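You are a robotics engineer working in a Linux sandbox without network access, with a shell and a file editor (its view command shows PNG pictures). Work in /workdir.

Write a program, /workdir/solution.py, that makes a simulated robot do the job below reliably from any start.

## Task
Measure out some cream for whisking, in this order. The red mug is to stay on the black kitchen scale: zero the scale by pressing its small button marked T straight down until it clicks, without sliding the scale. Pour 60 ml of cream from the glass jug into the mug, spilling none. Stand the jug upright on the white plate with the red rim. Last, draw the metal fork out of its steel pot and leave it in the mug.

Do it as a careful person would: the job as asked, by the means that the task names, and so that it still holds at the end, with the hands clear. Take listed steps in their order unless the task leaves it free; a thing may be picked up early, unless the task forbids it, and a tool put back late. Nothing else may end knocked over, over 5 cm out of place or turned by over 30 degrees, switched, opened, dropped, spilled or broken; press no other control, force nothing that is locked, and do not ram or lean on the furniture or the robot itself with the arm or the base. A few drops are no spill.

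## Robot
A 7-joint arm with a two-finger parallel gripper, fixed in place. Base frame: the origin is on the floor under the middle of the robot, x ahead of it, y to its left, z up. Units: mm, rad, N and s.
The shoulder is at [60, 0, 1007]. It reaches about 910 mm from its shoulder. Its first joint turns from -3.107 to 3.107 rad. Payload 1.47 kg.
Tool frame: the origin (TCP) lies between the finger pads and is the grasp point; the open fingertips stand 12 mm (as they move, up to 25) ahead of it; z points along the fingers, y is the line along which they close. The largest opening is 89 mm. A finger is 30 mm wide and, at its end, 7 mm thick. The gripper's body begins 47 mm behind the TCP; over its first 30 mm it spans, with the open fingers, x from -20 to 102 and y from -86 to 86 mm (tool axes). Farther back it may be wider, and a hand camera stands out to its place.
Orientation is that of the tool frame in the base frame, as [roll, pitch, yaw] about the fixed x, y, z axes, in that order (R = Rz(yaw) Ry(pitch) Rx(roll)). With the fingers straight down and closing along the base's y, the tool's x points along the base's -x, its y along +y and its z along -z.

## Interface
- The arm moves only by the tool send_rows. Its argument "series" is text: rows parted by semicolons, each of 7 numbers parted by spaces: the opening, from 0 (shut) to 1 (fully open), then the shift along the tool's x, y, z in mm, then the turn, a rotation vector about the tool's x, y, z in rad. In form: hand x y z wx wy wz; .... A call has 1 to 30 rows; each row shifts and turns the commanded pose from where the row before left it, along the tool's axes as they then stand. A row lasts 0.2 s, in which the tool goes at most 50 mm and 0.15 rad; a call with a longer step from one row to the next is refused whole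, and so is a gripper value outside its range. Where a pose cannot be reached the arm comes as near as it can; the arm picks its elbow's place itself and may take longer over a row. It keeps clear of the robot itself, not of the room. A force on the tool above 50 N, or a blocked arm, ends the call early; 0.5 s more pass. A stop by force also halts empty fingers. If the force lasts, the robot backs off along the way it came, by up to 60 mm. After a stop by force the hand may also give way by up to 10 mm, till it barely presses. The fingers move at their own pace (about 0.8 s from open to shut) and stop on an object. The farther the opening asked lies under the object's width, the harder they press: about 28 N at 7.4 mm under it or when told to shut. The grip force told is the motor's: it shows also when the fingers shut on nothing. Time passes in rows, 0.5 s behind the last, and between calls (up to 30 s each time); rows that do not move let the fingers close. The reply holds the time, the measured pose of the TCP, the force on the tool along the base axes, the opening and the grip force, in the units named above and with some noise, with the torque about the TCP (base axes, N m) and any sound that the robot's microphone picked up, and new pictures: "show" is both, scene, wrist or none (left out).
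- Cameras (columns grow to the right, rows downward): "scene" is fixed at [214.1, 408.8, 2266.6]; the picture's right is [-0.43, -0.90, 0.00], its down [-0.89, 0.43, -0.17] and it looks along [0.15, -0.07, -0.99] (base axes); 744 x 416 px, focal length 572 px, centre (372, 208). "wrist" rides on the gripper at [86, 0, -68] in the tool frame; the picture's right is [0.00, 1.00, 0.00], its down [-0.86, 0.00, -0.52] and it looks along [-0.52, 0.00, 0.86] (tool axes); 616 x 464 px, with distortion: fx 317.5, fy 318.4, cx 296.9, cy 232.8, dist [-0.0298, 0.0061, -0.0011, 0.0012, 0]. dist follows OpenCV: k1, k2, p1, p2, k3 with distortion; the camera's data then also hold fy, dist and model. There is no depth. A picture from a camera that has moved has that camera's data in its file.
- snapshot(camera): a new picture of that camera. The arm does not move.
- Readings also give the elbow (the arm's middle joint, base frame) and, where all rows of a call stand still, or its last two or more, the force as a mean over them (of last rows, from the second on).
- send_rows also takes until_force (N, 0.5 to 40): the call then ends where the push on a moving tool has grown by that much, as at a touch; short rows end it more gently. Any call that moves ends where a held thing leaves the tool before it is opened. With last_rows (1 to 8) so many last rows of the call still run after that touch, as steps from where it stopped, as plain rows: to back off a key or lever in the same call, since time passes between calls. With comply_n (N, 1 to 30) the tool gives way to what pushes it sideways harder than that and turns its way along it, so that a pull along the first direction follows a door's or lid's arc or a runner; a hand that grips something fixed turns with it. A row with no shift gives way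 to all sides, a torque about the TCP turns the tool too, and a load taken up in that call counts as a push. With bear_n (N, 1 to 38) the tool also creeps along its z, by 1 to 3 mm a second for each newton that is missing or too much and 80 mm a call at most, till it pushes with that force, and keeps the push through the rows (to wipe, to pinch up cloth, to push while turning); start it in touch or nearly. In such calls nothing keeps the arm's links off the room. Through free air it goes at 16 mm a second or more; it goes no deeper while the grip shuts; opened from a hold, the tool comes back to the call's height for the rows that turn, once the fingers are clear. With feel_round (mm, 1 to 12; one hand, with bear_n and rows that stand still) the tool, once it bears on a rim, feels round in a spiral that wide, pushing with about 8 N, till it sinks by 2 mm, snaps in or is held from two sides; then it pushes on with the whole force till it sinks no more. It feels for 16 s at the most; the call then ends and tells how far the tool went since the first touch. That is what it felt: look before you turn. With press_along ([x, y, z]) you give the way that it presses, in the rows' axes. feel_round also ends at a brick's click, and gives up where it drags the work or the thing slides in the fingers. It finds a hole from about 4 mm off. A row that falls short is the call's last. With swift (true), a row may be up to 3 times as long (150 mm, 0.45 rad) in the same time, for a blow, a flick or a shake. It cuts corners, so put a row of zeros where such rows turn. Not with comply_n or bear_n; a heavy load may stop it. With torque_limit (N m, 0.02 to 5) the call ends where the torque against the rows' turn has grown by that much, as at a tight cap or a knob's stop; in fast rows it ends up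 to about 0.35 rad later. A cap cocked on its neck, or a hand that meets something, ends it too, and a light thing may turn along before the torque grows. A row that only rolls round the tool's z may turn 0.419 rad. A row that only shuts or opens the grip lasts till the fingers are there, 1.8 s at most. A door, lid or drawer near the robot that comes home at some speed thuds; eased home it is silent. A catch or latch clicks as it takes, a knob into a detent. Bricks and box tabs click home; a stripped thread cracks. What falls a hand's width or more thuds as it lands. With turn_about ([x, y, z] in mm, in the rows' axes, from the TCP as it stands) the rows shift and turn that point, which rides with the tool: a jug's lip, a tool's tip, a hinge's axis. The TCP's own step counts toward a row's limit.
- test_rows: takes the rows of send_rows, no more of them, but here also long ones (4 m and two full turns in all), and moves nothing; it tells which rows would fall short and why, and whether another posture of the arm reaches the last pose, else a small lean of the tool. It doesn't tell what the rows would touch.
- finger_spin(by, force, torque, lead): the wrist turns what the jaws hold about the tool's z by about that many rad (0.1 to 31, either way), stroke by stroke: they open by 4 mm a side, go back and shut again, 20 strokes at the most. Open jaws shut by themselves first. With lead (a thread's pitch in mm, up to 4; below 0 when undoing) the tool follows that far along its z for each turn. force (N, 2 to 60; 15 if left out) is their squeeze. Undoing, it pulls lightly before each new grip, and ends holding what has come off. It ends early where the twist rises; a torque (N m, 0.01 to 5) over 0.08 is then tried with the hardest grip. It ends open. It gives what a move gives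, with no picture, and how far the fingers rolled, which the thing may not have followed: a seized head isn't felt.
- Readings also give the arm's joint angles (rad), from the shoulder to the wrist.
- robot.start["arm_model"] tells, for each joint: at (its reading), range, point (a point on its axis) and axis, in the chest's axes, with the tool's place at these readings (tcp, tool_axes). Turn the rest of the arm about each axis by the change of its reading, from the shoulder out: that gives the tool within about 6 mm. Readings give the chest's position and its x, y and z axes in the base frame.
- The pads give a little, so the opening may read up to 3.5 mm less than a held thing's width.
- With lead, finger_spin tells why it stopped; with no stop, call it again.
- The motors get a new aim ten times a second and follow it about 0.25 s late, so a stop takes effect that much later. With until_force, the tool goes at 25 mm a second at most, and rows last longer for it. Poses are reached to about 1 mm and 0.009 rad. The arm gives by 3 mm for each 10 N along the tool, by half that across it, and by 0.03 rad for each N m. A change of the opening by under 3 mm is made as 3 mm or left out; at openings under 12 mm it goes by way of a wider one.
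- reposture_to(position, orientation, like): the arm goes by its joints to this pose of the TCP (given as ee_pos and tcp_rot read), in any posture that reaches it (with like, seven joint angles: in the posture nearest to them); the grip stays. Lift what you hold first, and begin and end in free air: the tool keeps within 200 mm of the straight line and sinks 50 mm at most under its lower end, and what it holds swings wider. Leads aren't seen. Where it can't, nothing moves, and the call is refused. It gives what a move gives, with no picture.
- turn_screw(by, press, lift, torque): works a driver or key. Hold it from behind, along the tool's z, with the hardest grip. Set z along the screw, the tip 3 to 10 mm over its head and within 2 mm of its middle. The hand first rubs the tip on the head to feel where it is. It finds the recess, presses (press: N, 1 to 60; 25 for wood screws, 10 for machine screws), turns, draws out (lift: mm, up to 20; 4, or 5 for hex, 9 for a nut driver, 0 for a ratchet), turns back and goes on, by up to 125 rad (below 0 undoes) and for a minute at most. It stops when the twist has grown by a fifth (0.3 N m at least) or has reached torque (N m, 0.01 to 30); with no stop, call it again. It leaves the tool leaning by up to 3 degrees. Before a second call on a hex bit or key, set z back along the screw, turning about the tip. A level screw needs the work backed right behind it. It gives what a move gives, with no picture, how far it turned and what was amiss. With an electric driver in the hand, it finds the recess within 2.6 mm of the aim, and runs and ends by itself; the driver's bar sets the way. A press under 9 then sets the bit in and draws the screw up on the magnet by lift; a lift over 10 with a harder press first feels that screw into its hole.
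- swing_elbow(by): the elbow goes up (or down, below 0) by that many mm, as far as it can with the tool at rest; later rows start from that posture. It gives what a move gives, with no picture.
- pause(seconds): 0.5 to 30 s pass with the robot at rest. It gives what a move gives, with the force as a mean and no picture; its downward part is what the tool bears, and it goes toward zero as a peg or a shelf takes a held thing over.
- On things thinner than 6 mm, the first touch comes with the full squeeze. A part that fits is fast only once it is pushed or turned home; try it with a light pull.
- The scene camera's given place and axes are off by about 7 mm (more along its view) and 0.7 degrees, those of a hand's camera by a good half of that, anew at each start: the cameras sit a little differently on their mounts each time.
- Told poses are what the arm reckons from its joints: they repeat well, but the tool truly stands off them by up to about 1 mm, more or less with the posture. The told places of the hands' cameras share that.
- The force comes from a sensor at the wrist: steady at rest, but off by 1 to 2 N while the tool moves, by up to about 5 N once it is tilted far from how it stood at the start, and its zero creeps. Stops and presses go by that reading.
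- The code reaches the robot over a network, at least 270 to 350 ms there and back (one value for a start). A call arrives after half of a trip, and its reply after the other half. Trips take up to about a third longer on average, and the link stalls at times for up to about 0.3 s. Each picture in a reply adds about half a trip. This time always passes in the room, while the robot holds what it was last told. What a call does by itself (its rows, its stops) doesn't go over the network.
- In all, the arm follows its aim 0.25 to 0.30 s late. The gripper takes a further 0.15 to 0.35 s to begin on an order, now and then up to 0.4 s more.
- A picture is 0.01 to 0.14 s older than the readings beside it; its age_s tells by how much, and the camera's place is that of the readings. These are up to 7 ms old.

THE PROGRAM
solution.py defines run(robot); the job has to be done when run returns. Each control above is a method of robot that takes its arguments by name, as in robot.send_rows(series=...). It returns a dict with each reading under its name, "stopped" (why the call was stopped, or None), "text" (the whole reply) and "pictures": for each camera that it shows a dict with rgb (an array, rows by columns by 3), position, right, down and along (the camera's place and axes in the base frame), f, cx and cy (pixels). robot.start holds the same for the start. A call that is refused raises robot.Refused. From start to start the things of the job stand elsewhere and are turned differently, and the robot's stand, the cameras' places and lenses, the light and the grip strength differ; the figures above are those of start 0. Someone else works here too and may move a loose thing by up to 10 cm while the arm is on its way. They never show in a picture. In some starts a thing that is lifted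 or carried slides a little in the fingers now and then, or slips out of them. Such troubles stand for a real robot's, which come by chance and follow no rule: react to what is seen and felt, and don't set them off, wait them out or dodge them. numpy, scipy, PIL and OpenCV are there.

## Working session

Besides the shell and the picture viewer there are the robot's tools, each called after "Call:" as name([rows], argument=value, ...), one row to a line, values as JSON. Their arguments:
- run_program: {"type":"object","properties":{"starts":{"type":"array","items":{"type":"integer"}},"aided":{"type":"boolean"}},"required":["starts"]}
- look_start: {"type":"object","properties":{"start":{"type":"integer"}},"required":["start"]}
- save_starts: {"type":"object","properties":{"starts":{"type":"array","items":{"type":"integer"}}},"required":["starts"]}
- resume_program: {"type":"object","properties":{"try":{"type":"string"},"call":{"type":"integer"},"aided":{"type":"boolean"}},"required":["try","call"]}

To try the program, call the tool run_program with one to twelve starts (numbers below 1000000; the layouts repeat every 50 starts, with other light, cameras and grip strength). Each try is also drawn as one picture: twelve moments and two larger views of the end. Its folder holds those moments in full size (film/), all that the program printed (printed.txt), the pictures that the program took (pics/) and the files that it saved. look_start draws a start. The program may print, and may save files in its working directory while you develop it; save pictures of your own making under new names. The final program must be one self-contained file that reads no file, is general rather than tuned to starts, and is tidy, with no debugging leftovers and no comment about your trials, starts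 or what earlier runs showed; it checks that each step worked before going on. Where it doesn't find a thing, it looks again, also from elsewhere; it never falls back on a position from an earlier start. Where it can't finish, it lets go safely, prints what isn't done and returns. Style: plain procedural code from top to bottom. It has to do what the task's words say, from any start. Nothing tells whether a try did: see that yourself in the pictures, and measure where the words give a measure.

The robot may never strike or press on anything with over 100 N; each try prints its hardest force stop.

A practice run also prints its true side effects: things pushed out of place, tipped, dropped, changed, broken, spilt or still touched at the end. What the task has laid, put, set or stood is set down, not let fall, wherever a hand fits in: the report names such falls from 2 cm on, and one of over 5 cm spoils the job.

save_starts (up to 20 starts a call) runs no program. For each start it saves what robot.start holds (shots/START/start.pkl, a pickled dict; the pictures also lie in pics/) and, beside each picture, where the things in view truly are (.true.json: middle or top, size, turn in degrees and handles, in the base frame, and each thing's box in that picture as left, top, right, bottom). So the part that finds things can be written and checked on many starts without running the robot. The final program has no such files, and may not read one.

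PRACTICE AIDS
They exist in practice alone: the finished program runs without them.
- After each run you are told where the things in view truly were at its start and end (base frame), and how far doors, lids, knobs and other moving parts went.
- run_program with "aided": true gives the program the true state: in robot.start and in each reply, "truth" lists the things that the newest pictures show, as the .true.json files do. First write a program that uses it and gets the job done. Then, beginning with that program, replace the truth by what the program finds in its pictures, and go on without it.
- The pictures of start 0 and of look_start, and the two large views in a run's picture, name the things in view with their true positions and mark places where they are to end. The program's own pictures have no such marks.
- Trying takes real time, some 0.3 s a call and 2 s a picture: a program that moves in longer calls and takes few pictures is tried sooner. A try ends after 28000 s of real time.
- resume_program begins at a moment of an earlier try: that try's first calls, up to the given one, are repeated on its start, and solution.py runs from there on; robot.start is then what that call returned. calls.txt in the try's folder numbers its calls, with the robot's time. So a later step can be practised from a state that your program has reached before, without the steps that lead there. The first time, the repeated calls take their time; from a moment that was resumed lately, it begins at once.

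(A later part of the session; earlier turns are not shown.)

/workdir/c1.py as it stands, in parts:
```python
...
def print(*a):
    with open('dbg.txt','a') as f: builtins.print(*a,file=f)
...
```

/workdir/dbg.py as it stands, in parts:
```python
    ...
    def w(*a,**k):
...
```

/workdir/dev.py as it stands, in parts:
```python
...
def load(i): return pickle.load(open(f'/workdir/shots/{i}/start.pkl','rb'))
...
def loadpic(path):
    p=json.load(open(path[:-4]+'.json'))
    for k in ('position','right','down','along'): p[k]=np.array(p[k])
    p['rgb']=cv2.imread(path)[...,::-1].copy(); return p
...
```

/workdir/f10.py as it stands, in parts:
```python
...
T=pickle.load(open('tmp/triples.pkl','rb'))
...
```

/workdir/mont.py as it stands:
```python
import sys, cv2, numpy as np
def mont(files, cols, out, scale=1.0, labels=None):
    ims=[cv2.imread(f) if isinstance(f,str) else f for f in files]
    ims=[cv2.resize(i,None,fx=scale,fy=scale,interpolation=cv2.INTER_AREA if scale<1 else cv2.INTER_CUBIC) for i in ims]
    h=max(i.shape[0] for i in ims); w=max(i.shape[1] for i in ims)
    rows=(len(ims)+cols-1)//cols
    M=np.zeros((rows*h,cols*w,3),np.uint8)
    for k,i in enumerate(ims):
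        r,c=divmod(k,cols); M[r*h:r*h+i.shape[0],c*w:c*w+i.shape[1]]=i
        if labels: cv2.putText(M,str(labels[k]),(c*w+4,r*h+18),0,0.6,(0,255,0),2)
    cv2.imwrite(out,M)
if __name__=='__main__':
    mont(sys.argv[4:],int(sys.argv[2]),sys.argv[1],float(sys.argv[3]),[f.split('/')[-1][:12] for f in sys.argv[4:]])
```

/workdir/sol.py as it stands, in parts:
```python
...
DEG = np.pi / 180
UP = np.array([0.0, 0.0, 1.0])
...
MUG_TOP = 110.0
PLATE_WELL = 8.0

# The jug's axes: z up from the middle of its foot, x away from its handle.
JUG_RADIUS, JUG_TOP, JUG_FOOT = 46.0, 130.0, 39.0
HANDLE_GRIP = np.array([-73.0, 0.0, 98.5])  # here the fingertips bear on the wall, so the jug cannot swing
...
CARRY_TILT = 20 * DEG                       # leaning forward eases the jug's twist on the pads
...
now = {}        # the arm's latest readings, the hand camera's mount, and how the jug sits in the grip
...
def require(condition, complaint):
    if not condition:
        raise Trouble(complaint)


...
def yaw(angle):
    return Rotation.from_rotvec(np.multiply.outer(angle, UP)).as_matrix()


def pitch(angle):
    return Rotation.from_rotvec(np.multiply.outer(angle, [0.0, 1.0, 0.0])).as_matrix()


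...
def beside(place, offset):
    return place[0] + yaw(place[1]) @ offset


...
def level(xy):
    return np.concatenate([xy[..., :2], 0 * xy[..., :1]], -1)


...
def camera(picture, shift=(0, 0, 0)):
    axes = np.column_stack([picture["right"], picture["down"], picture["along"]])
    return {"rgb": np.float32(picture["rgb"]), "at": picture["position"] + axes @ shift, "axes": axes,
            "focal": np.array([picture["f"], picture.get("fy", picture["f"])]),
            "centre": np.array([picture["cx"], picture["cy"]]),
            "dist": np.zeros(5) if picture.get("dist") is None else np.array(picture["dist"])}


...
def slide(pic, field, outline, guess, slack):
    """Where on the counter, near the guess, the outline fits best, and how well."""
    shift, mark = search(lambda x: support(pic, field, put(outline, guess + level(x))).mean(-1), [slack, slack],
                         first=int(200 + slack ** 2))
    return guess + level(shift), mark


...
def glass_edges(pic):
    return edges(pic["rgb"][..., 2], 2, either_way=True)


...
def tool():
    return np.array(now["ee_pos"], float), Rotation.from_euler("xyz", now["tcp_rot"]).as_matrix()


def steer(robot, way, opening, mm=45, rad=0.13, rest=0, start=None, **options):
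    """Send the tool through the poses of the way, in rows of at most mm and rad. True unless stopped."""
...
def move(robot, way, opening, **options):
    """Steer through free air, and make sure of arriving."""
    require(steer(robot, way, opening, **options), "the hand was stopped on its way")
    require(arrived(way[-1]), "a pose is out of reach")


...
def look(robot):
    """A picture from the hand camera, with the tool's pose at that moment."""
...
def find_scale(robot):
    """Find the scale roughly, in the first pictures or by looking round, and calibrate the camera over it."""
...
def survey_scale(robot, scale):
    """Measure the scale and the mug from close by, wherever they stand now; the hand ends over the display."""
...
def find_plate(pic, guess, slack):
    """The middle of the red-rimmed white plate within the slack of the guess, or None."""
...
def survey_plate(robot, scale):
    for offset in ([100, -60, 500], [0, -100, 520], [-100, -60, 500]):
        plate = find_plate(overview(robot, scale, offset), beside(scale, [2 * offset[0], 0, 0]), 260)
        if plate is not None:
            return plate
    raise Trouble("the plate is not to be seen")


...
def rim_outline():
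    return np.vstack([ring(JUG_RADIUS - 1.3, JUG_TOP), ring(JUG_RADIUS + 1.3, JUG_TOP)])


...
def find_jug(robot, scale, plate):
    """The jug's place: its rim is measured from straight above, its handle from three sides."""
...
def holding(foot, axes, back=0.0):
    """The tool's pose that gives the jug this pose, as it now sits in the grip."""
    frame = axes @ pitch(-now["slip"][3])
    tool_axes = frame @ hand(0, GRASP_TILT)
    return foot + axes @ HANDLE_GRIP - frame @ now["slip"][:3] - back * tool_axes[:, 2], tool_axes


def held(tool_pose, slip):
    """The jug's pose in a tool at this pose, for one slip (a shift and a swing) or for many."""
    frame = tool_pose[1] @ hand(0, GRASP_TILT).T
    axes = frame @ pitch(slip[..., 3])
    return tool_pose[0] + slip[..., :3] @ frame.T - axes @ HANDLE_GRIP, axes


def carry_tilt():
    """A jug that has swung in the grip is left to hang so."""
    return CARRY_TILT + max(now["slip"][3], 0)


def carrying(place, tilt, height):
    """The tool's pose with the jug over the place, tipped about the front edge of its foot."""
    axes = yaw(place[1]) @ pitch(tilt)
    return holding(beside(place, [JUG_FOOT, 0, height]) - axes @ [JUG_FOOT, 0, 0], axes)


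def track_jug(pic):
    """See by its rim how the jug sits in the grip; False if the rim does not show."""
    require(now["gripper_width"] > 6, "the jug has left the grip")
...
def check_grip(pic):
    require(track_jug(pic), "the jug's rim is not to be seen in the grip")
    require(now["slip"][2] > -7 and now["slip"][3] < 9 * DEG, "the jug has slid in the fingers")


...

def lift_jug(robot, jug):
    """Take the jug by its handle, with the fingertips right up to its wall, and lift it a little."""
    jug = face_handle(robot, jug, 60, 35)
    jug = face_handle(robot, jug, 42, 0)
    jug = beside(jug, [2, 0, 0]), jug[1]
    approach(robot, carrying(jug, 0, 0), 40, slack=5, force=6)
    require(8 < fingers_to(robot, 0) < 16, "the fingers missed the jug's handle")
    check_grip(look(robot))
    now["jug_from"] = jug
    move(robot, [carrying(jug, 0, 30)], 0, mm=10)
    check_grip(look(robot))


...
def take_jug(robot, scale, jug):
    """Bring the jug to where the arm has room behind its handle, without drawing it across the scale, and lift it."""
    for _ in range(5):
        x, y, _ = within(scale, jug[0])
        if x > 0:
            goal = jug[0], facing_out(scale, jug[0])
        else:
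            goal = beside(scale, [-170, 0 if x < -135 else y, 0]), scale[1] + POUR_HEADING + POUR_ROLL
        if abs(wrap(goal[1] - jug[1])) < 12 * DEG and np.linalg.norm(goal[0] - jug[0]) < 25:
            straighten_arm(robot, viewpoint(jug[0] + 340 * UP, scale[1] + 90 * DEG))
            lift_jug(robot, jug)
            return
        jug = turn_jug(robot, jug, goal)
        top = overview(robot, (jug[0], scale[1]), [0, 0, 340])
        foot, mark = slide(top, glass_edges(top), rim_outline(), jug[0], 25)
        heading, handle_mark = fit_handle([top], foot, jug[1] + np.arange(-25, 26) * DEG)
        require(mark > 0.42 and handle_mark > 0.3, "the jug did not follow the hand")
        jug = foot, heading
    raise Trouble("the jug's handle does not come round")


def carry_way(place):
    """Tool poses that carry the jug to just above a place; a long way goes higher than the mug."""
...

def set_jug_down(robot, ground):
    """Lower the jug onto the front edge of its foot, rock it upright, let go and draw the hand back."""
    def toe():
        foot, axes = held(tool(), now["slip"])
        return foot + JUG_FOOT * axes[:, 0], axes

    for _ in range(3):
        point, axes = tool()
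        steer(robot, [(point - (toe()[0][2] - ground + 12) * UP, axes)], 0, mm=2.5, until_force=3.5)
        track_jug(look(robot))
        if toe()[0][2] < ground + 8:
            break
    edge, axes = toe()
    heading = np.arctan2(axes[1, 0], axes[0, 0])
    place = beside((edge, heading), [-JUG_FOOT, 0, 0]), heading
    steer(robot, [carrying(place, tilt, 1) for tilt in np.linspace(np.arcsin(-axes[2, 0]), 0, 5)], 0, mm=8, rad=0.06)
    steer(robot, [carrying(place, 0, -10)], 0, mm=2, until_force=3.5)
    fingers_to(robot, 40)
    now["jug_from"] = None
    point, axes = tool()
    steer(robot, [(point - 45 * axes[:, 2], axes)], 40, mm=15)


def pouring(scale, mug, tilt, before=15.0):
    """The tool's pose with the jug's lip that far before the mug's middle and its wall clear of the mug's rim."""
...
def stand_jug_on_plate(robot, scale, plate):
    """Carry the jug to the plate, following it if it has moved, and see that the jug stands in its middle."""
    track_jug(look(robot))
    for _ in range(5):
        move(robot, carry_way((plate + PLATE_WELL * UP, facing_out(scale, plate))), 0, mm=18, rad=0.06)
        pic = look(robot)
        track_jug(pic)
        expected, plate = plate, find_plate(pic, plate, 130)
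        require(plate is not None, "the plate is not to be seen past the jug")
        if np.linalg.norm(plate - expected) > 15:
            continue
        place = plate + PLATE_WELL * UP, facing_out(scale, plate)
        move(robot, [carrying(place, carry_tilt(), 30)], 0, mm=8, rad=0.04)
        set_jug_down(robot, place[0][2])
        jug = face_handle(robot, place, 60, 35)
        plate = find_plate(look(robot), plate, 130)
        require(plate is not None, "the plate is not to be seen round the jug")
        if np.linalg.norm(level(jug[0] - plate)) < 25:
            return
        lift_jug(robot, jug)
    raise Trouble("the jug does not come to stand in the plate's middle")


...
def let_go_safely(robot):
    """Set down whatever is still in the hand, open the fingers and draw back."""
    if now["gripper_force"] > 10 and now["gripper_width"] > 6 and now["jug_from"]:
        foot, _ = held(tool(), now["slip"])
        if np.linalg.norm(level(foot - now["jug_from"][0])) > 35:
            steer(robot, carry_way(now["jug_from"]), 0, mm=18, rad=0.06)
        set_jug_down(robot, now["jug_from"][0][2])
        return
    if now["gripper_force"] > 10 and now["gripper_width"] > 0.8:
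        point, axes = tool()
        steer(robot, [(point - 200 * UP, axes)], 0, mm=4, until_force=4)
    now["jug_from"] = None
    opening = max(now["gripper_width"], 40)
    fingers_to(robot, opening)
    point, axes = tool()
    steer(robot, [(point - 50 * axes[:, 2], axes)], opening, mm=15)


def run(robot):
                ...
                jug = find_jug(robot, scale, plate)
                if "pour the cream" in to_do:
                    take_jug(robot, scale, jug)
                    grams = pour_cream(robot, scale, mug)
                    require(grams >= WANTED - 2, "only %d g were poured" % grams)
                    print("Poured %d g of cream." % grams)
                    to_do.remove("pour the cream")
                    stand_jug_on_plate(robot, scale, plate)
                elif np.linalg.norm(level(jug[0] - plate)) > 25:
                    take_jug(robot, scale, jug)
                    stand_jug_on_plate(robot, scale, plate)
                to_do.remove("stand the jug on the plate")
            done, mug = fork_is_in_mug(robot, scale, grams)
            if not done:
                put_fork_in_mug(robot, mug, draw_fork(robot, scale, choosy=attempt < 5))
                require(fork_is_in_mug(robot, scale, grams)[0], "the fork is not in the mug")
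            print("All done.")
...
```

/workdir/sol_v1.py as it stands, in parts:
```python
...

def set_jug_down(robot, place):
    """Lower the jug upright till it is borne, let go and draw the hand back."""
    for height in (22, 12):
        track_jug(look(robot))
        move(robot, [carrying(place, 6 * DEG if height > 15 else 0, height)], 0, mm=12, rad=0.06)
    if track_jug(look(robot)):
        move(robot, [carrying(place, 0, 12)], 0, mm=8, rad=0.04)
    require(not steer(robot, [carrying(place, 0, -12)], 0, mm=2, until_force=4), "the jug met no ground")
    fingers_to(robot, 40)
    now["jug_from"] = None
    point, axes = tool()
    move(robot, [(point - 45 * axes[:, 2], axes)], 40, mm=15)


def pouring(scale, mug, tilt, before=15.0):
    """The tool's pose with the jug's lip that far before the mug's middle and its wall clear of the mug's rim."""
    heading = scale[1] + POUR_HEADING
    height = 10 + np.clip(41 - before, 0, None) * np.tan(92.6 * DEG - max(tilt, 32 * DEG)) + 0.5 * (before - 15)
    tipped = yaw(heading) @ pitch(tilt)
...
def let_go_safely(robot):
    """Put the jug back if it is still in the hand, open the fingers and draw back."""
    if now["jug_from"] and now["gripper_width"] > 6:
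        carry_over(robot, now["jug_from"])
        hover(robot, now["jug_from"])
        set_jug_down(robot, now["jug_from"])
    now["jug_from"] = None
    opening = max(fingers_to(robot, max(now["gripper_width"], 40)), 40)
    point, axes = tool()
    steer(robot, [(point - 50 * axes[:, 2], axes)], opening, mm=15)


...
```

```bash
cd /workdir && cp sol.py sol_v6.py && python - <<'E'
s=open('sol.py').read()
def rep(a,b,n=1):
    global s
    assert s.count(a)==n,(a,s.count(a))
    s=s.replace(a,b)
rep('''PLATE_WELL = 8.0
''','''PLATE_WELL = 8.0
PLATE_REACH = 84.0                          # within this of the plate's middle, nothing can be in the way
PLATE_SLACK = 15.0                          # a jug whose rim is farther off that middle may lean on the slope
''')
rep('''    """The tool's pose with the jug over the place, tipped about the front edge of its foot."""
    axes = yaw(place[1]) @ pitch(tilt)
    return holding(beside(place, [JUG_FOOT, 0, height]) - axes @ [JUG_FOOT, 0, 0], axes)
''','''    """The tool's pose with the jug over the place, tipped about the front edge of its foot.

    A jug that is tipped far is held back, so that its lip does not reach past a plate at that place."""
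    axes = yaw(place[1]) @ pitch(tilt)
    overhang = max(JUG_RADIUS + JUG_TOP * np.sin(tilt) - PLATE_REACH, 0)
    return holding(beside(place, [JUG_FOOT - overhang, 0, height]) - axes @ [JUG_FOOT, 0, 0], axes)
''')
rep('''    check_grip(look(robot))
    now["jug_from"] = jug
    move(robot, [carrying(jug, 0, 30)], 0, mm=10)
    check_grip(look(robot))
''','''    require(track_jug(look(robot)), "the jug's rim is not to be seen in the grip")
    now["jug_from"] = jug
    move(robot, [carrying(jug, 0, 30)], 0, mm=10, rad=0.06)
''')
rep('''            lift_jug(robot, jug)
            return
''','''            lift_jug(robot, jug)
            check_grip(look(robot))
            return
''')
rep('''def set_jug_down(robot, ground):
    """Lower the jug onto the front edge of its foot, rock it upright, let go and draw the hand back."""
    def toe():
        foot, axes = held(tool(), now["slip"])
        return foot + JUG_FOOT * axes[:, 0], axes

    for _ in range(3):
        point, axes = tool()
        steer(robot, [(point - (toe()[0][2] - ground + 12) * UP, axes)], 0, mm=2.5, until_force=3.5)
        track_jug(look(robot))
        if toe()[0][2] < ground + 8:
            break
    edge, axes = toe()
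    heading = np.arctan2(axes[1, 0], axes[0, 0])
    place = beside((edge, heading), [-JUG_FOOT, 0, 0]), heading
    steer(robot, [carrying(place, tilt, 1) for tilt in np.linspace(np.arcsin(-axes[2, 0]), 0, 5)], 0, mm=8, rad=0.06)
    steer(robot, [carrying(place, 0, -10)], 0, mm=2, until_force=3.5)
''','''def set_jug_down(robot, place):
    """Feel for the ground with the front edge of the jug's foot, stand the jug upright, let go and draw back."""
    def height_and_tilt():
        foot, axes = held(tool(), now["slip"])
        return (foot + JUG_FOOT * axes[:, 0] - place[0])[2], np.arcsin(-axes[2, 0])

    height, tilt = height_and_tilt()
    for _ in range(3):
        point, axes = tool()
        steer(robot, [(point - (height + 12) * UP, axes)], 0, mm=2.5, until_force=3.5)
        track_jug(look(robot))
        height, tilt = height_and_tilt()
        if height < 8:
            break
    rocking = [carrying(place, stage, height + 1 + 12 * stage) for stage in np.linspace(tilt, 0, 5)]
    steer(robot, rocking, 0, mm=8, rad=0.06)
    steer(robot, [carrying(place, 0, min(height, 0) - 10)], 0, mm=2, until_force=3.5)
''')
rep('''    track_jug(look(robot))
    for _ in range(5):
        move(robot, carry_way(''','''    for _ in range(5):
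        track_jug(look(robot))
        move(robot, carry_way(''')
rep("set_jug_down(robot, place[0][2])","set_jug_down(robot, place)")
rep('set_jug_down(robot, now["jug_from"][0][2])','set_jug_down(robot, now["jug_from"])')
rep("np.linalg.norm(level(jug[0] - plate)) < 25","np.linalg.norm(level(jug[0] - plate)) < PLATE_SLACK")
rep("np.linalg.norm(level(jug[0] - plate)) > 25","np.linalg.norm(level(jug[0] - plate)) > PLATE_SLACK")
open('sol.py','w').write(s)
E
awk 'length>120' sol.py; cat g8.py; python - <<'E'
import json,cv2,numpy as np,sol as S,dev,glob
st=dev.load(0)
S.now.update(st,slip=np.zeros(4))
point,axes=S.tool(); w=S.camera(st['pictures']['wrist'])
S.now.update(camera_at=(w['at']-point)@axes,camera_axes=axes.T@w['axes'],camera_shift=np.array([-2.43,4.65,5.24]))
class R:
    def snapshot(s,camera): return {'pictures':{'wrist':dev.loadpic('runs/035_start48/pics/%s_wrist.png'%s.n)}}
r=R(); r.n='162'; pic=S.look(r)
pl=np.array([491,98,870.])
foot,mark=S.slide(pic,S.glass_edges(pic),S.rim_outline(),pl+[0,0,8],20); print(foot,mark)
p=S.find_plate(pic,pl,130); print(p,np.linalg.norm((foot-p)[:2]))
E
```

```text
import sys,dev
tab={}
for a in sys.argv[1:]:
    n,*v=a.split(':'); tab[tuple(float(round(x)) for x in dev.load(int(n)%50)['ee_pos'])]=[int(x) for x in v]
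d=open('g4_drv.py').read(); d=d[:d.index('def run(robot)')]
d+='''
_move2=move
def move(robot,way,opening,**k):
    if _arm.get("J") and now.get("jug_from") and len(way)==1 and k.get("mm")==12 and opening==0 and abs((way[0][0]-tool()[0])[2]-60)<8:
        J=_arm.pop("J"); _move(robot,[carrying(now["jug_from"],0,J)],0,mm=12)
        steer(robot,[(tool()[0]+15*UP,tool()[1])],17,mm=5); fingers_to(robot,0)
        raise Trouble("JUG DROPPED at %d"%J)
    _move2(robot,way,opening,**k)
_face=face_handle
def face_handle(robot,jug,back,height):
    if _arm.get("P") and _arm.get("poured"):
        _arm["P"]=0; move(robot,[holding(jug[0]+height*UP,yaw(jug[1]),back)],40,mm=30); raise Trouble("FORCED on plate")
    return _face(robot,jug,back,height)
_pour=pour_cream
def pour_cream(robot,scale,mug):
    g=_pour(robot,scale,mug); _arm["poured"]=1
    if _arm.get("P")==2: _arm["P"]=0; _arm["after"]=1
    return g
_stand=stand_jug_on_plate
def stand_jug_on_plate(robot,scale,plate):
    if _arm.pop("after",0): raise Trouble("FORCED before plate")
    _stand(robot,scale,plate)
_run0=run
def run(robot):
    point=np.array(robot.start["ee_pos"])
    _arm["J"],_arm["H"],_arm["P"]=min(TAB.items(),key=lambda kv:np.linalg.norm(np.array(kv[0])-point))[1]
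    _run0(robot)
'''
open('solution.py','w').write(open('sol.py').read()+'TAB=%r\n'%tab+d+open('dbg.py').read().replace('>600','>520'))
[471.63721006 107.99043519 878.        ] 0.3696300066474376
[488.96807897  98.27298916 870.        ] 19.869267089162005
```

```bash
cd /workdir && cat > g10.py <<'E'
# start:dx:dy:swing -- plate step only, first set-down displaced by dx,dy; jug let swing first
import sys,dev
tab={}
for a in sys.argv[1:]:
    n,*v=a.split(':'); tab[tuple(float(round(x)) for x in dev.load(int(n)%50)['ee_pos'])]=[int(x) for x in v]
d='''
_arm={}
_sjd=set_jug_down
def set_jug_down(robot,place):
    off=_arm.pop("off",None)
    if off is not None and any(off):
        place=beside(place,[off[0],off[1],0]),place[1]
        move(robot,[carrying(place,carry_tilt(),35)],0,mm=8)
    _sjd(robot,place)
def run(robot):
    now.update(robot.start, camera_shift=np.zeros(3), slip=np.zeros(4), jug_from=None, first_tilt=45 * DEG)
    point, axes = tool()
    key,v=min(TAB.items(),key=lambda kv:np.linalg.norm(np.array(kv[0])-point))
    if np.linalg.norm(np.array(key)-point)>3: v=[0,0,0]
    print(v)
    wrist = camera(robot.start["pictures"]["wrist"])
    now.update(camera_at=(wrist["at"] - point) @ axes, camera_axes=axes.T @ wrist["axes"])
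    scale=find_scale(robot); first=True
    for attempt in range(4):
        try:
            plate = survey_plate(robot, scale)
            scale, mug, _ = survey_scale(robot, scale)
            jug = find_jug(robot, scale, plate)
            if np.linalg.norm(level(jug[0] - plate)) > PLATE_SLACK:
                take_jug(robot, scale, jug)
                if first:
                    first=False; _arm["off"]=v[:2]
                    for k in range(6):
                        if now["slip"][3]>=v[2]*DEG or not v[2]: break
                        steer(robot,[],now["gripper_width"]-1.5,rest=8); steer(robot,[],0,rest=2); track_jug(look(robot))
                        move(robot,[carrying(now["jug_from"],0,30)],0,mm=10,rad=0.06)
                    move(robot, [pouring(scale, mug, CARRY_TILT, 80)], 0, mm=14, rad=0.05)
                stand_jug_on_plate(robot, scale, plate)
            print("All done."); return
        except (Trouble, robot.Refused) as trouble:
            print(trouble)
        let_go_safely(robot)
'''
open('solution.py','w').write(open('sol.py').read()+'TAB=%r\n'%tab+d+open('dbg.py').read().replace('>600','>330'))
E
python g10.py 8:0:0:10 10:0:0:14 30:0:0:8 3:-40:0:0 22:-32:0:0 14:0:38:0 26:35:0:0 && python -c "import solution"
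```

```text
(no output)
```

Call:
run_program(starts=[48,8,10,30,3,22,14,26], aided=true)

```text
start 48: the program ran to its end; ended at 170 s after 94 calls; force stops 0; side effects: none; picture: runs/036_start48/film.png
truly, at the start (base frame, mm): kitchen scale tare button middle [339.0, 275.0, 889.0], slid to -0.0 (shut 0.0, open 2.0); cream jug middle [157.0, 510.0, 935.0], turned 97.0 degrees; mug middle [387.0, 401.0, 934.0], turned 45.0 degrees; dessert plate middle [491.0, 99.0, 882.0], turned 148.0 degrees; fork middle [480.0, 613.0, 964.0], turned -101.0 degrees; kitchen scale middle [361.0, 375.0, 879.0], turned -45.0 degrees; wooden spoon middle [562.0, 513.0, 1028.0], turned -16.0 degrees
truly, at the end (base frame, mm): kitchen scale tare button middle [339.0, 275.0, 889.0], slid to -0.0 (shut 0.0, open 2.0); cream jug middle [471.0, 110.0, 943.0], turned 142.0 degrees; mug middle [387.0, 401.0, 934.0], turned 45.0 degrees; dessert plate middle [491.0, 98.0, 882.0], turned 148.0 degrees; fork middle [480.0, 613.0, 964.0], turned -101.0 degrees; kitchen scale middle [361.0, 375.0, 879.0], turned -45.0 degrees; wooden spoon middle [562.0, 513.0, 1028.0], turned -16.0 degrees; utensil pot middle [552.0, 523.0, 955.0], turned -45.0 degrees; wooden spatula middle [567.0, 553.0, 1029.0], turned 65.0 degrees
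truly, parts that move: kitchen scale tare button slides from 0 (shut) to 2 (open) mm: -0 at the start, -0 to -0 on the way, -0 at the end
[0, 0, 0]
the plate is not to be seen past the jug
All done.

start 8: the program ran to its end; ended at 128 s after 79 calls; force stops 0; side effects: none; picture: runs/036_start8/film.png
truly, at the start (base frame, mm): kitchen scale tare button middle [339.0, 275.0, 889.0], slid to -0.0 (shut 0.0, open 2.0); cream jug middle [223.0, 490.0, 935.0], turned -53.0 degrees; mug middle [387.0, 401.0, 934.0], turned 45.0 degrees; dessert plate middle [535.0, 146.0, 882.0], turned 26.0 degrees; fork middle [480.0, 613.0, 964.0], turned -101.0 degrees; kitchen scale middle [361.0, 375.0, 879.0], turned -45.0 degrees
truly, at the end (base frame, mm): cream jug middle [514.0, 157.0, 943.0], turned 155.0 degrees; mug middle [387.0, 401.0, 934.0], turned 45.0 degrees; dessert plate middle [535.0, 146.0, 882.0], turned 26.0 degrees; fork middle [480.0, 613.0, 964.0], turned -101.0 degrees; kitchen scale middle [361.0, 375.0, 879.0], turned -45.0 degrees; wooden spoon middle [562.0, 513.0, 1028.0], turned -16.0 degrees; utensil pot middle [552.0, 523.0, 955.0], turned -45.0 degrees; wooden spatula middle [567.0, 553.0, 1029.0], turned 65.0 degrees; utensil pot middle [481.0, 622.0, 945.0], turned -45.0 degrees
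truly, parts that move: kitchen scale tare button slides from 0 (shut) to 2 (open) mm: -0 at the start, -0 to -0 on the way, -0 at the end
[0, 0, 10]
All done.

start 10: the program ran to its end; ended at 131 s after 79 calls; force stops 0; side effects: none; picture: runs/036_start10/film.png
truly, at the start (base frame, mm): kitchen scale tare button middle [374.0, 240.0, 889.0], slid to -0.0 (shut 0.0, open 2.0); cream jug middle [240.0, 513.0, 935.0], turned 153.0 degrees; mug middle [422.0, 365.0, 934.0], turned 45.0 degrees; dessert plate middle [523.0, 66.0, 882.0], turned 22.0 degrees; fork middle [516.0, 578.0, 964.0], turned -101.0 degrees; kitchen scale middle [396.0, 339.0, 879.0], turned -45.0 degrees; wooden spoon middle [597.0, 478.0, 1028.0], turned -16.0 degrees
truly, at the end (base frame, mm): kitchen scale tare button middle [374.0, 240.0, 889.0], slid to -0.0 (shut 0.0, open 2.0); cream jug middle [505.0, 81.0, 943.0], turned 142.0 degrees; mug middle [422.0, 365.0, 934.0], turned 45.0 degrees; dessert plate middle [523.0, 66.0, 882.0], turned 22.0 degrees; fork middle [516.0, 578.0, 964.0], turned -101.0 degrees; kitchen scale middle [396.0, 339.0, 879.0], turned -45.0 degrees; wooden spoon middle [597.0, 478.0, 1028.0], turned -16.0 degrees; utensil pot middle [587.0, 488.0, 955.0], turned -45.0 degrees; wooden spatula middle [603.0, 518.0, 1029.0], turned 65.0 degrees
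truly, parts that move: kitchen scale tare button slides from 0 (shut) to 2 (open) mm: -0 at the start, -0 to -0 on the way, -0 at the end
[0, 0, 14]
All done.

start 30: the program ran to its end; ended at 118 s after 60 calls; force stops 0; side effects: none; picture: runs/036_start30/film.png
truly, at the start (base frame, mm): kitchen scale tare button middle [339.0, 275.0, 889.0], slid to -0.0 (shut 0.0, open 2.0); cream jug middle [127.0, 485.0, 935.0], turned 19.0 degrees; mug middle [387.0, 401.0, 934.0], turned 45.0 degrees; dessert plate middle [489.0, 110.0, 882.0], turned 13.0 degrees; fork middle [480.0, 613.0, 964.0], turned -101.0 degrees; kitchen scale middle [361.0, 375.0, 879.0], turned -45.0 degrees
truly, at the end (base frame, mm): kitchen scale tare button middle [339.0, 275.0, 889.0], slid to -0.0 (shut 0.0, open 2.0); cream jug middle [473.0, 124.0, 943.0], turned 144.0 degrees; mug middle [387.0, 401.0, 934.0], turned 45.0 degrees; dessert plate middle [489.0, 110.0, 882.0], turned 13.0 degrees; fork middle [480.0, 613.0, 964.0], turned -101.0 degrees; kitchen scale middle [361.0, 375.0, 879.0], turned -45.0 degrees; wooden spoon middle [562.0, 513.0, 1028.0], turned -16.0 degrees; utensil pot middle [552.0, 523.0, 955.0], turned -45.0 degrees; wooden spatula middle [567.0, 553.0, 1029.0], turned 65.0 degrees
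truly, parts that move: kitchen scale tare button slides from 0 (shut) to 2 (open) mm: -0 at the start, -0 to -0 on the way, -0 at the end
[0, 0, 8]
All done.

start 3: the program ran to its end; ended at 189 s after 106 calls; force stops 0; side effects: none; picture: runs/036_start3/film.png
truly, at the start (base frame, mm): kitchen scale tare button middle [374.0, 169.0, 889.0], slid to -0.0 (shut 0.0, open 2.0); cream jug middle [323.0, 505.0, 935.0], turned -79.0 degrees; mug middle [422.0, 295.0, 934.0], turned 45.0 degrees; dessert plate middle [506.0, 56.0, 882.0], turned 58.0 degrees; fork middle [516.0, 508.0, 964.0], turned -101.0 degrees; kitchen scale middle [396.0, 269.0, 879.0], turned -45.0 degrees; wooden spoon middle [597.0, 407.0, 1028.0], turned -16.0 degrees; copper saucepan middle [544.0, 615.0, 1422.0], turned -135.0 degrees; wooden spatula middle [603.0, 447.0, 1029.0], turned 65.0 degrees
truly, at the end (base frame, mm): kitchen scale tare button middle [374.0, 169.0, 889.0], slid to -0.0 (shut 0.0, open 2.0); cream jug middle [486.0, 67.0, 943.0], turned 151.0 degrees; mug middle [422.0, 295.0, 934.0], turned 45.0 degrees; dessert plate middle [506.0, 56.0, 882.0], turned 58.0 degrees; fork middle [516.0, 508.0, 964.0], turned -101.0 degrees; kitchen scale middle [396.0, 269.0, 879.0], turned -45.0 degrees; wooden spoon middle [597.0, 407.0, 1028.0], turned -16.0 degrees; utensil pot middle [587.0, 417.0, 955.0], turned -45.0 degrees; wooden spatula middle [603.0, 447.0, 1029.0], turned 65.0 degrees; utensil pot middle [516.0, 516.0, 945.0], turned -45.0 degrees
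truly, parts that move: kitchen scale tare button slides from 0 (shut) to 2 (open) mm: -0 at the start, -0 to -0 on the way, -0 at the end
[-40, 0, 0]
the plate is not to be seen past the jug
All done.

start 22: the program ran to its end; ended at 192 s after 110 calls; force stops 0; side effects: none; picture: runs/036_start22/film.png
truly, at the start (base frame, mm): kitchen scale tare button middle [374.0, 240.0, 889.0], slid to -0.0 (shut 0.0, open 2.0); cream jug middle [267.0, 570.0, 935.0], turned -180.0 degrees; mug middle [422.0, 366.0, 934.0], turned 45.0 degrees; dessert plate middle [476.0, 95.0, 882.0], turned -45.0 degrees; fork middle [516.0, 578.0, 964.0], turned -101.0 degrees; kitchen scale middle [396.0, 339.0, 879.0], turned -45.0 degrees
truly, at the end (base frame, mm): kitchen scale tare button middle [374.0, 240.0, 889.0], slid to -0.0 (shut 0.0, open 2.0); cream jug middle [459.0, 110.0, 943.0], turned 141.0 degrees; mug middle [422.0, 366.0, 934.0], turned 45.0 degrees; dessert plate middle [476.0, 95.0, 882.0], turned -46.0 degrees; fork middle [516.0, 578.0, 964.0], turned -101.0 degrees; kitchen scale middle [396.0, 339.0, 879.0], turned -45.0 degrees; wooden spoon middle [597.0, 478.0, 1028.0], turned -16.0 degrees; utensil pot middle [587.0, 488.0, 955.0], turned -45.0 degrees; wooden spatula middle [603.0, 518.0, 1029.0], turned 65.0 degrees
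truly, parts that move: kitchen scale tare button slides from 0 (shut) to 2 (open) mm: -0 at the start, -0 to -0 on the way, -0 at the end
[-32, 0, 0]
the jug has slid in the fingers
All done.

start 14: the program ran to its end; ended at 286 s after 174 calls; force stops 0; side effects: none; picture: runs/036_start14/film.png
truly, at the start (base frame, mm): kitchen scale tare button middle [409.0, 275.0, 889.0], slid to -0.0 (shut 0.0, open 2.0); cream jug middle [348.0, 506.0, 935.0], turned -130.0 degrees; mug middle [458.0, 401.0, 934.0], turned 45.0 degrees; dessert plate middle [584.0, 177.0, 882.0], turned 37.0 degrees; fork middle [551.0, 613.0, 964.0], turned -101.0 degrees; kitchen scale middle [431.0, 375.0, 879.0], turned -45.0 degrees
truly, at the end (base frame, mm): kitchen scale tare button middle [409.0, 275.0, 889.0], slid to -0.0 (shut 0.0, open 2.0); cream jug middle [562.0, 189.0, 943.0], turned 159.0 degrees; mug middle [458.0, 401.0, 934.0], turned 45.0 degrees; dessert plate middle [581.0, 181.0, 882.0], turned 29.0 degrees; fork middle [551.0, 613.0, 964.0], turned -101.0 degrees; kitchen scale middle [431.0, 375.0, 879.0], turned -45.0 degrees; wooden spoon middle [633.0, 513.0, 1028.0], turned -16.0 degrees; utensil pot middle [622.0, 523.0, 955.0], turned -45.0 degrees; wooden spatula middle [638.0, 553.0, 1029.0], turned 65.0 degrees; utensil pot middle [552.0, 622.0, 945.0], turned -45.0 degrees
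truly, parts that move: kitchen scale tare button slides from 0 (shut) to 2 (open) mm: -0 at the start, -0 to -0 on the way, -0 at the end; fridge door turns from 0 (shut) to 110 (open) degrees: 0 at the start, 0 to 0 on the way, 0 at the end
[0, 38, 0]
the jug has slid in the fingers
the jug has slid in the fingers
the jug is not where it should be
All done.

start 26: the program ran to its end; ended at 135 s after 77 calls; force stops 0; side effects: none; picture: runs/036_start26/film.png
truly, at the start (base frame, mm): kitchen scale tare button middle [339.0, 275.0, 889.0], slid to -0.0 (shut 0.0, open 2.0); cream jug middle [136.0, 471.0, 935.0], turned 58.0 degrees; mug middle [387.0, 401.0, 934.0], turned 45.0 degrees; dessert plate middle [581.0, 233.0, 882.0], turned -63.0 degrees; fork middle [480.0, 613.0, 964.0], turned -101.0 degrees; kitchen scale middle [361.0, 375.0, 879.0], turned -45.0 degrees; wooden spoon middle [562.0, 513.0, 1028.0], turned -16.0 degrees
truly, at the end (base frame, mm): kitchen scale tare button middle [339.0, 275.0, 889.0], slid to -0.0 (shut 0.0, open 2.0); cream jug middle [561.0, 234.0, 943.0], turned 174.0 degrees; mug middle [387.0, 401.0, 934.0], turned 45.0 degrees; dessert plate middle [583.0, 232.0, 882.0], turned -62.0 degrees; fork middle [480.0, 613.0, 964.0], turned -101.0 degrees; kitchen scale middle [361.0, 375.0, 879.0], turned -45.0 degrees; wooden spoon middle [562.0, 513.0, 1028.0], turned -16.0 degrees; utensil pot middle [552.0, 523.0, 955.0], turned -45.0 degrees; wooden spatula middle [567.0, 553.0, 1029.0], turned 65.0 degrees; utensil pot middle [481.0, 622.0, 945.0], turned -45.0 degrees
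truly, parts that move: kitchen scale tare button slides from 0 (shut) to 2 (open) mm: -0 at the start, -0 to -0 on the way, -0 at the end
[35, 0, 0]
All done.
```

```bash
cd /workdir && for s in 48 3 8 10; do echo == $s; sed -n '/^take_jug/,$p' runs/036_start$s/dbg.txt | grep -v "spot_\|find_mug\|survey\|fit_handle" | cut -c1-150 | head -40; done
```

```text
== 48
take_jug t63 p15 -> None [0.72] cpu1.3
 track_jug t67 p16 -> True slip [0.1, -0.5, 0.2, -0.3] [0.57] 
 carry_way t67 p16 -> (([178.1, 395.6, 1155.8],M),([460.0, 123.9, 1155.8],M),([460.0, 123.9, 1052.8],M))  
 track_jug t76 p17 -> True slip [2.8, -0.4, -4.6, 8.3] [0.48] 
 find_plate t76 p17 -> None [0.1] 
stand_jug_on_plate t76 p17 -> !! Trouble the plate is not to be seen past the jug  cpu0.7
 carry_way t76 p17 -> (([460.3, 125.2, 1152.9],M),([209.6, 486.4, 1152.9],M),([209.6, 486.4, 1049.9],M))  
  # call 48 [211.9, 487.7, 1014.9] [-0.2, 0.2, -2.5]  stopped in row 18: the force on the tool changed by as much as was ask
  track_jug t90 p18 -> True slip [1.7, -0.4, -2.2, 9.5] [0.68] 
  # call 51 [173.0, 477.0, 971.1] [-0.5, 0.3, -2.9]  stopped in row 3: the force on the tool changed by as much as was aske
 set_jug_down t100 p18 -> None  
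let_go_safely t100 p18 -> None  
find_plate t107 p19 -> [492.5, 97.2, 869.8] [0.43] 
find_jug t125 p25 -> ([246.6, 496.4, 869.6],0.279) [0.71] cpu0.7
  face_handle t130 p26 -> ([245.8, 494.8, 869.6],0.262) [0.57] 
  face_handle t132 p27 -> ([248.1, 495.4, 869.6],0.262) [0.5] 
  track_jug t138 p28 -> True slip [0.1, -0.2, 0.8, 0.1] [0.51] 
 lift_jug t140 p28 -> None  cpu0.6
 track_jug t140 p29 -> True slip [0.1, -0.2, 0.7, 0.0] [0.52] 
take_jug t140 p29 -> None  cpu0.9
 track_jug t140 p30 -> True slip [0.1, -0.2, 0.9, 0.1] [0.53] 
 carry_way t140 p30 -> (([178.5, 477.2, 1146.0],M),([461.5, 121.4, 1146.0],M),([461.5, 121.4, 1043.0],M))  
 track_jug t152 p31 -> True slip [0.8, -0.3, -1.4, 6.4] [0.4] 
 find_plate t152 p31 -> [490.6, 97.6, 869.8] [0.39] 
  # call 86 [461.3, 121.9, 1018.0] [-0.2, 0.3, -2.7]  stopped in row 15: the force on the tool changed by as much as was ask
  track_jug t158 p32 -> True slip [0.5, -0.1, -1.0, 7.0] [0.47] 
  # call 89 [432.1, 142.7, 978.0] [-0.4, 0.2, -2.9]  stopped in row 3: the force on the tool changed by as much as was aske
 set_jug_down t167 p32 -> None  
 face_handle t168 p33 -> ([488.3, 96.1, 877.8],-0.645) [0.38] 
 find_plate t168 p34 -> [489.3, 98.0, 869.8] [0.41] 
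stand_jug_on_plate t168 p34 -> None  cpu1.5
== 3
take_jug t65 p15 -> None [0.73] cpu1.2
 track_jug t68 p16 -> True slip [0.3, -0.7, 0.1, 4.2] [0.66] 
 carry_way t68 p16 -> (([211.4, 290.8, 1161.3],M),([470.5, 77.0, 1161.3],M),([470.5, 77.0, 1058.3],M))  
 track_jug t77 p17 -> True slip [0.2, -1.1, -0.3, 7.8] [0.59] 
 find_plate t77 p17 -> None [0.12] 
stand_jug_on_plate t77 p17 -> !! Trouble the plate is not to be seen past the jug  
 carry_way t77 p17 -> (([470.8, 76.8, 1147.3],M),([242.4, 386.2, 1147.3],M),([242.4, 386.2, 1044.3],M))  
  # call 49 [204.4, 373.3, 1011.0] [0.2, -0.1, -4.2]  stopped in row 16: the force on the tool changed by as much as was ask
  track_jug t92 p18 -> True slip [0.8, -0.8, -1.1, 7.6] [0.61] 
  # call 52 [169.0, 361.4, 970.8] [0.7, 0.5, -2.5]  stopped in row 3: the force on the tool changed by as much as was aske
 set_jug_down t104 p18 -> None  
let_go_safely t104 p18 -> None  
# SHORT 55 [131.9, 348.3, 1121.3] elbow: [215.9, -24.0, 1260.0] | out of reach, approached as far as the arm can: row 4 (row 4: the arm would meet the
find_plate t113 p19 -> [505.1, 57.0, 869.5] [0.47] 
find_jug t129 p25 -> ([237.9, 383.1, 868.3],0.332) [0.71] cpu0.6
 turn_jug t143 p26 -> ([276.1, 389.6, 868.3],0.292) [0.46] 
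  face_handle t152 p28 -> ([281.9, 385.6, 868.3],0.345) [0.64] 
  face_handle t154 p29 -> ([281.8, 386.2, 868.3],0.345) [0.57] 
  track_jug t159 p30 -> True slip [-0.0, -0.6, 1.7, 0.6] [0.59] 
 lift_jug t162 p30 -> None  cpu0.7
 track_jug t162 p31 -> True slip [0.1, -0.5, 1.8, 0.6] [0.58] 
take_jug t162 p31 -> None [0.8] cpu1.4
 track_jug t162 p32 -> True slip [0.1, -0.5, 1.7, 0.6] [0.6] 
 carry_way t162 p32 -> (([215.9, 362.7, 1145.5],M),([470.6, 76.3, 1145.5],M),([470.6, 76.3, 1042.5],M))  
 track_jug t172 p33 -> True slip [0.0, -0.5, 1.6, 0.6] [0.52] 
 find_plate t172 p33 -> [505.3, 56.6, 869.5] [0.35] 
  # call 98 [470.8, 76.5, 1008.6] [0.0, -0.2, -3.9]  stopped in row 14: the force on the tool changed by as much as was ask
  track_jug t178 p34 -> True slip [-0.1, -0.5, 2.0, 0.8] [0.6] 
  # call 101 [441.2, 92.0, 975.1] [1.0, 0.5, -2.8]  stopped in row 3: the force on the tool changed by as much as was aske
 set_jug_down t186 p34 -> None  
 face_handle t188 p35 -> ([504.8, 57.1, 877.5],-0.498) [0.54] 
 find_plate t188 p36 -> [504.5, 57.4, 869.5] [0.42] 
stand_jug_on_plate t188 p36 -> None  cpu1.5
== 8
take_jug t64 p15 -> None [0.7] cpu1.2
track_jug t69 p16 -> True slip [-0.0, -0.6, 0.5, 0.9] [0.63] 
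track_jug t75 p17 -> True slip [-0.1, -0.6, 0.7, 1.1] [0.66] 
track_jug t81 p18 -> True slip [-0.2, -0.6, 0.7, 1.2] [0.67] 
track_jug t86 p19 -> True slip [-0.1, -0.5, 0.7, 1.4] [0.66] 
track_jug t92 p20 -> True slip [-0.1, -0.5, 0.7, 1.4] [0.66] 
track_jug t97 p21 -> True slip [-0.1, -0.5, 0.7, 1.5] [0.64] 
 track_jug t101 p22 -> True slip [-0.1, -0.5, 0.8, 1.6] [0.69] 
 carry_way t101 p22 -> (([175.9, 397.4, 1153.9],M),([496.2, 165.5, 1153.9],M),([496.2, 165.5, 1050.9],M))  
 track_jug t111 p23 -> True slip [0.2, -0.5, 0.2, 1.4] [0.51] 
 find_plate t111 p23 -> [534.1, 146.9, 875.9] [0.22] 
  # call 71 [497.9, 164.0, 1011.0] [-0.7, -0.5, -3.5]  stopped in row 18: the force on the tool changed by as much as was ask
  track_jug t117 p24 -> True slip [0.5, -0.6, -0.2, 1.2] [0.53] 
  # call 74 [468.0, 179.5, 976.9] [0.1, -0.4, -2.9]  stopped in row 3: the force on the tool changed by as much as was aske
 set_jug_down t126 p24 -> None  
 face_handle t127 p25 -> ([526.8, 149.9, 883.9],-0.461) [0.31] 
 find_plate t127 p26 -> [531.5, 148.2, 875.9] [0.26] 
stand_jug_on_plate t127 p26 -> None  cpu1.2
== 10
take_jug t64 p15 -> None [0.75] cpu1.2
track_jug t69 p16 -> True slip [0.0, -0.5, 0.1, 0.6] [0.58] 
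track_jug t75 p17 -> True slip [0.2, -0.3, -0.4, 0.4] [0.62] 
track_jug t81 p18 -> True slip [0.1, -0.4, -0.2, 0.6] [0.6] 
track_jug t86 p19 -> True slip [0.3, -0.3, -0.5, 0.5] [0.63] 
track_jug t92 p20 -> True slip [0.3, -0.3, -0.5, 0.5] [0.62] 
track_jug t98 p21 -> True slip [0.2, -0.4, -0.2, 0.7] [0.62] 
 track_jug t103 p22 -> True slip [0.2, -0.5, -0.4, 1.1] [0.67] 
 carry_way t103 p22 -> (([211.9, 362.9, 1151.9],M),([489.9, 93.2, 1151.9],M),([489.9, 93.2, 1048.9],M))  
 track_jug t112 p23 -> True slip [0.2, -0.6, -0.5, 1.1] [0.5] 
 find_plate t112 p23 -> [523.5, 67.4, 873.3] [0.32] 
  # call 71 [493.4, 92.3, 1011.2] [0.3, 0.5, -1.6]  stopped in row 16: the force on the tool changed by as much as was ask
  track_jug t119 p24 -> True slip [0.7, -0.2, -1.0, 1.0] [0.49] 
  # call 74 [465.2, 112.9, 977.1] [0.3, 0.8, -0.8]  stopped in row 4: the force on the tool changed by as much as was aske
 set_jug_down t128 p24 -> None  
 face_handle t129 p25 -> ([520.9, 70.2, 881.3],-0.656) [0.44] 
 find_plate t129 p26 -> [521.3, 68.7, 873.3] [0.35] 
stand_jug_on_plate t129 p26 -> None  cpu1.3
```

```bash
cd /workdir && python - <<'E'
import glob
from mont import mont
F=lambda s,n:sorted(glob.glob('runs/036_start%d/pics/*_wrist.png'%s))[n]
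mont([F(48,17),F(3,17),F(8,23),F(48,31),F(3,33),F(10,23)],3,'tmp/m.png',0.85,['48 fail','3 fail','8 .22','48 ok','3 ok','10 ok'])
E
for b in 030 034; do for d in runs/${b}_*; do echo -n "$(sed -n '/carry_way/,$p' $d/dbg.txt | grep -m1 find_plate | sed 's/.*\] \[//; s/\].*//') "; done; echo; done
```

```text
0.36 0.33 0.35 0.35 0.33 0.36 0.36 0.32 0.37 0.33 0.36 0.33 
0.36 0.34 0.35 0.34 0.36 0.36 0.34 0.36 0.34 0.46 0.35 0.36 
```

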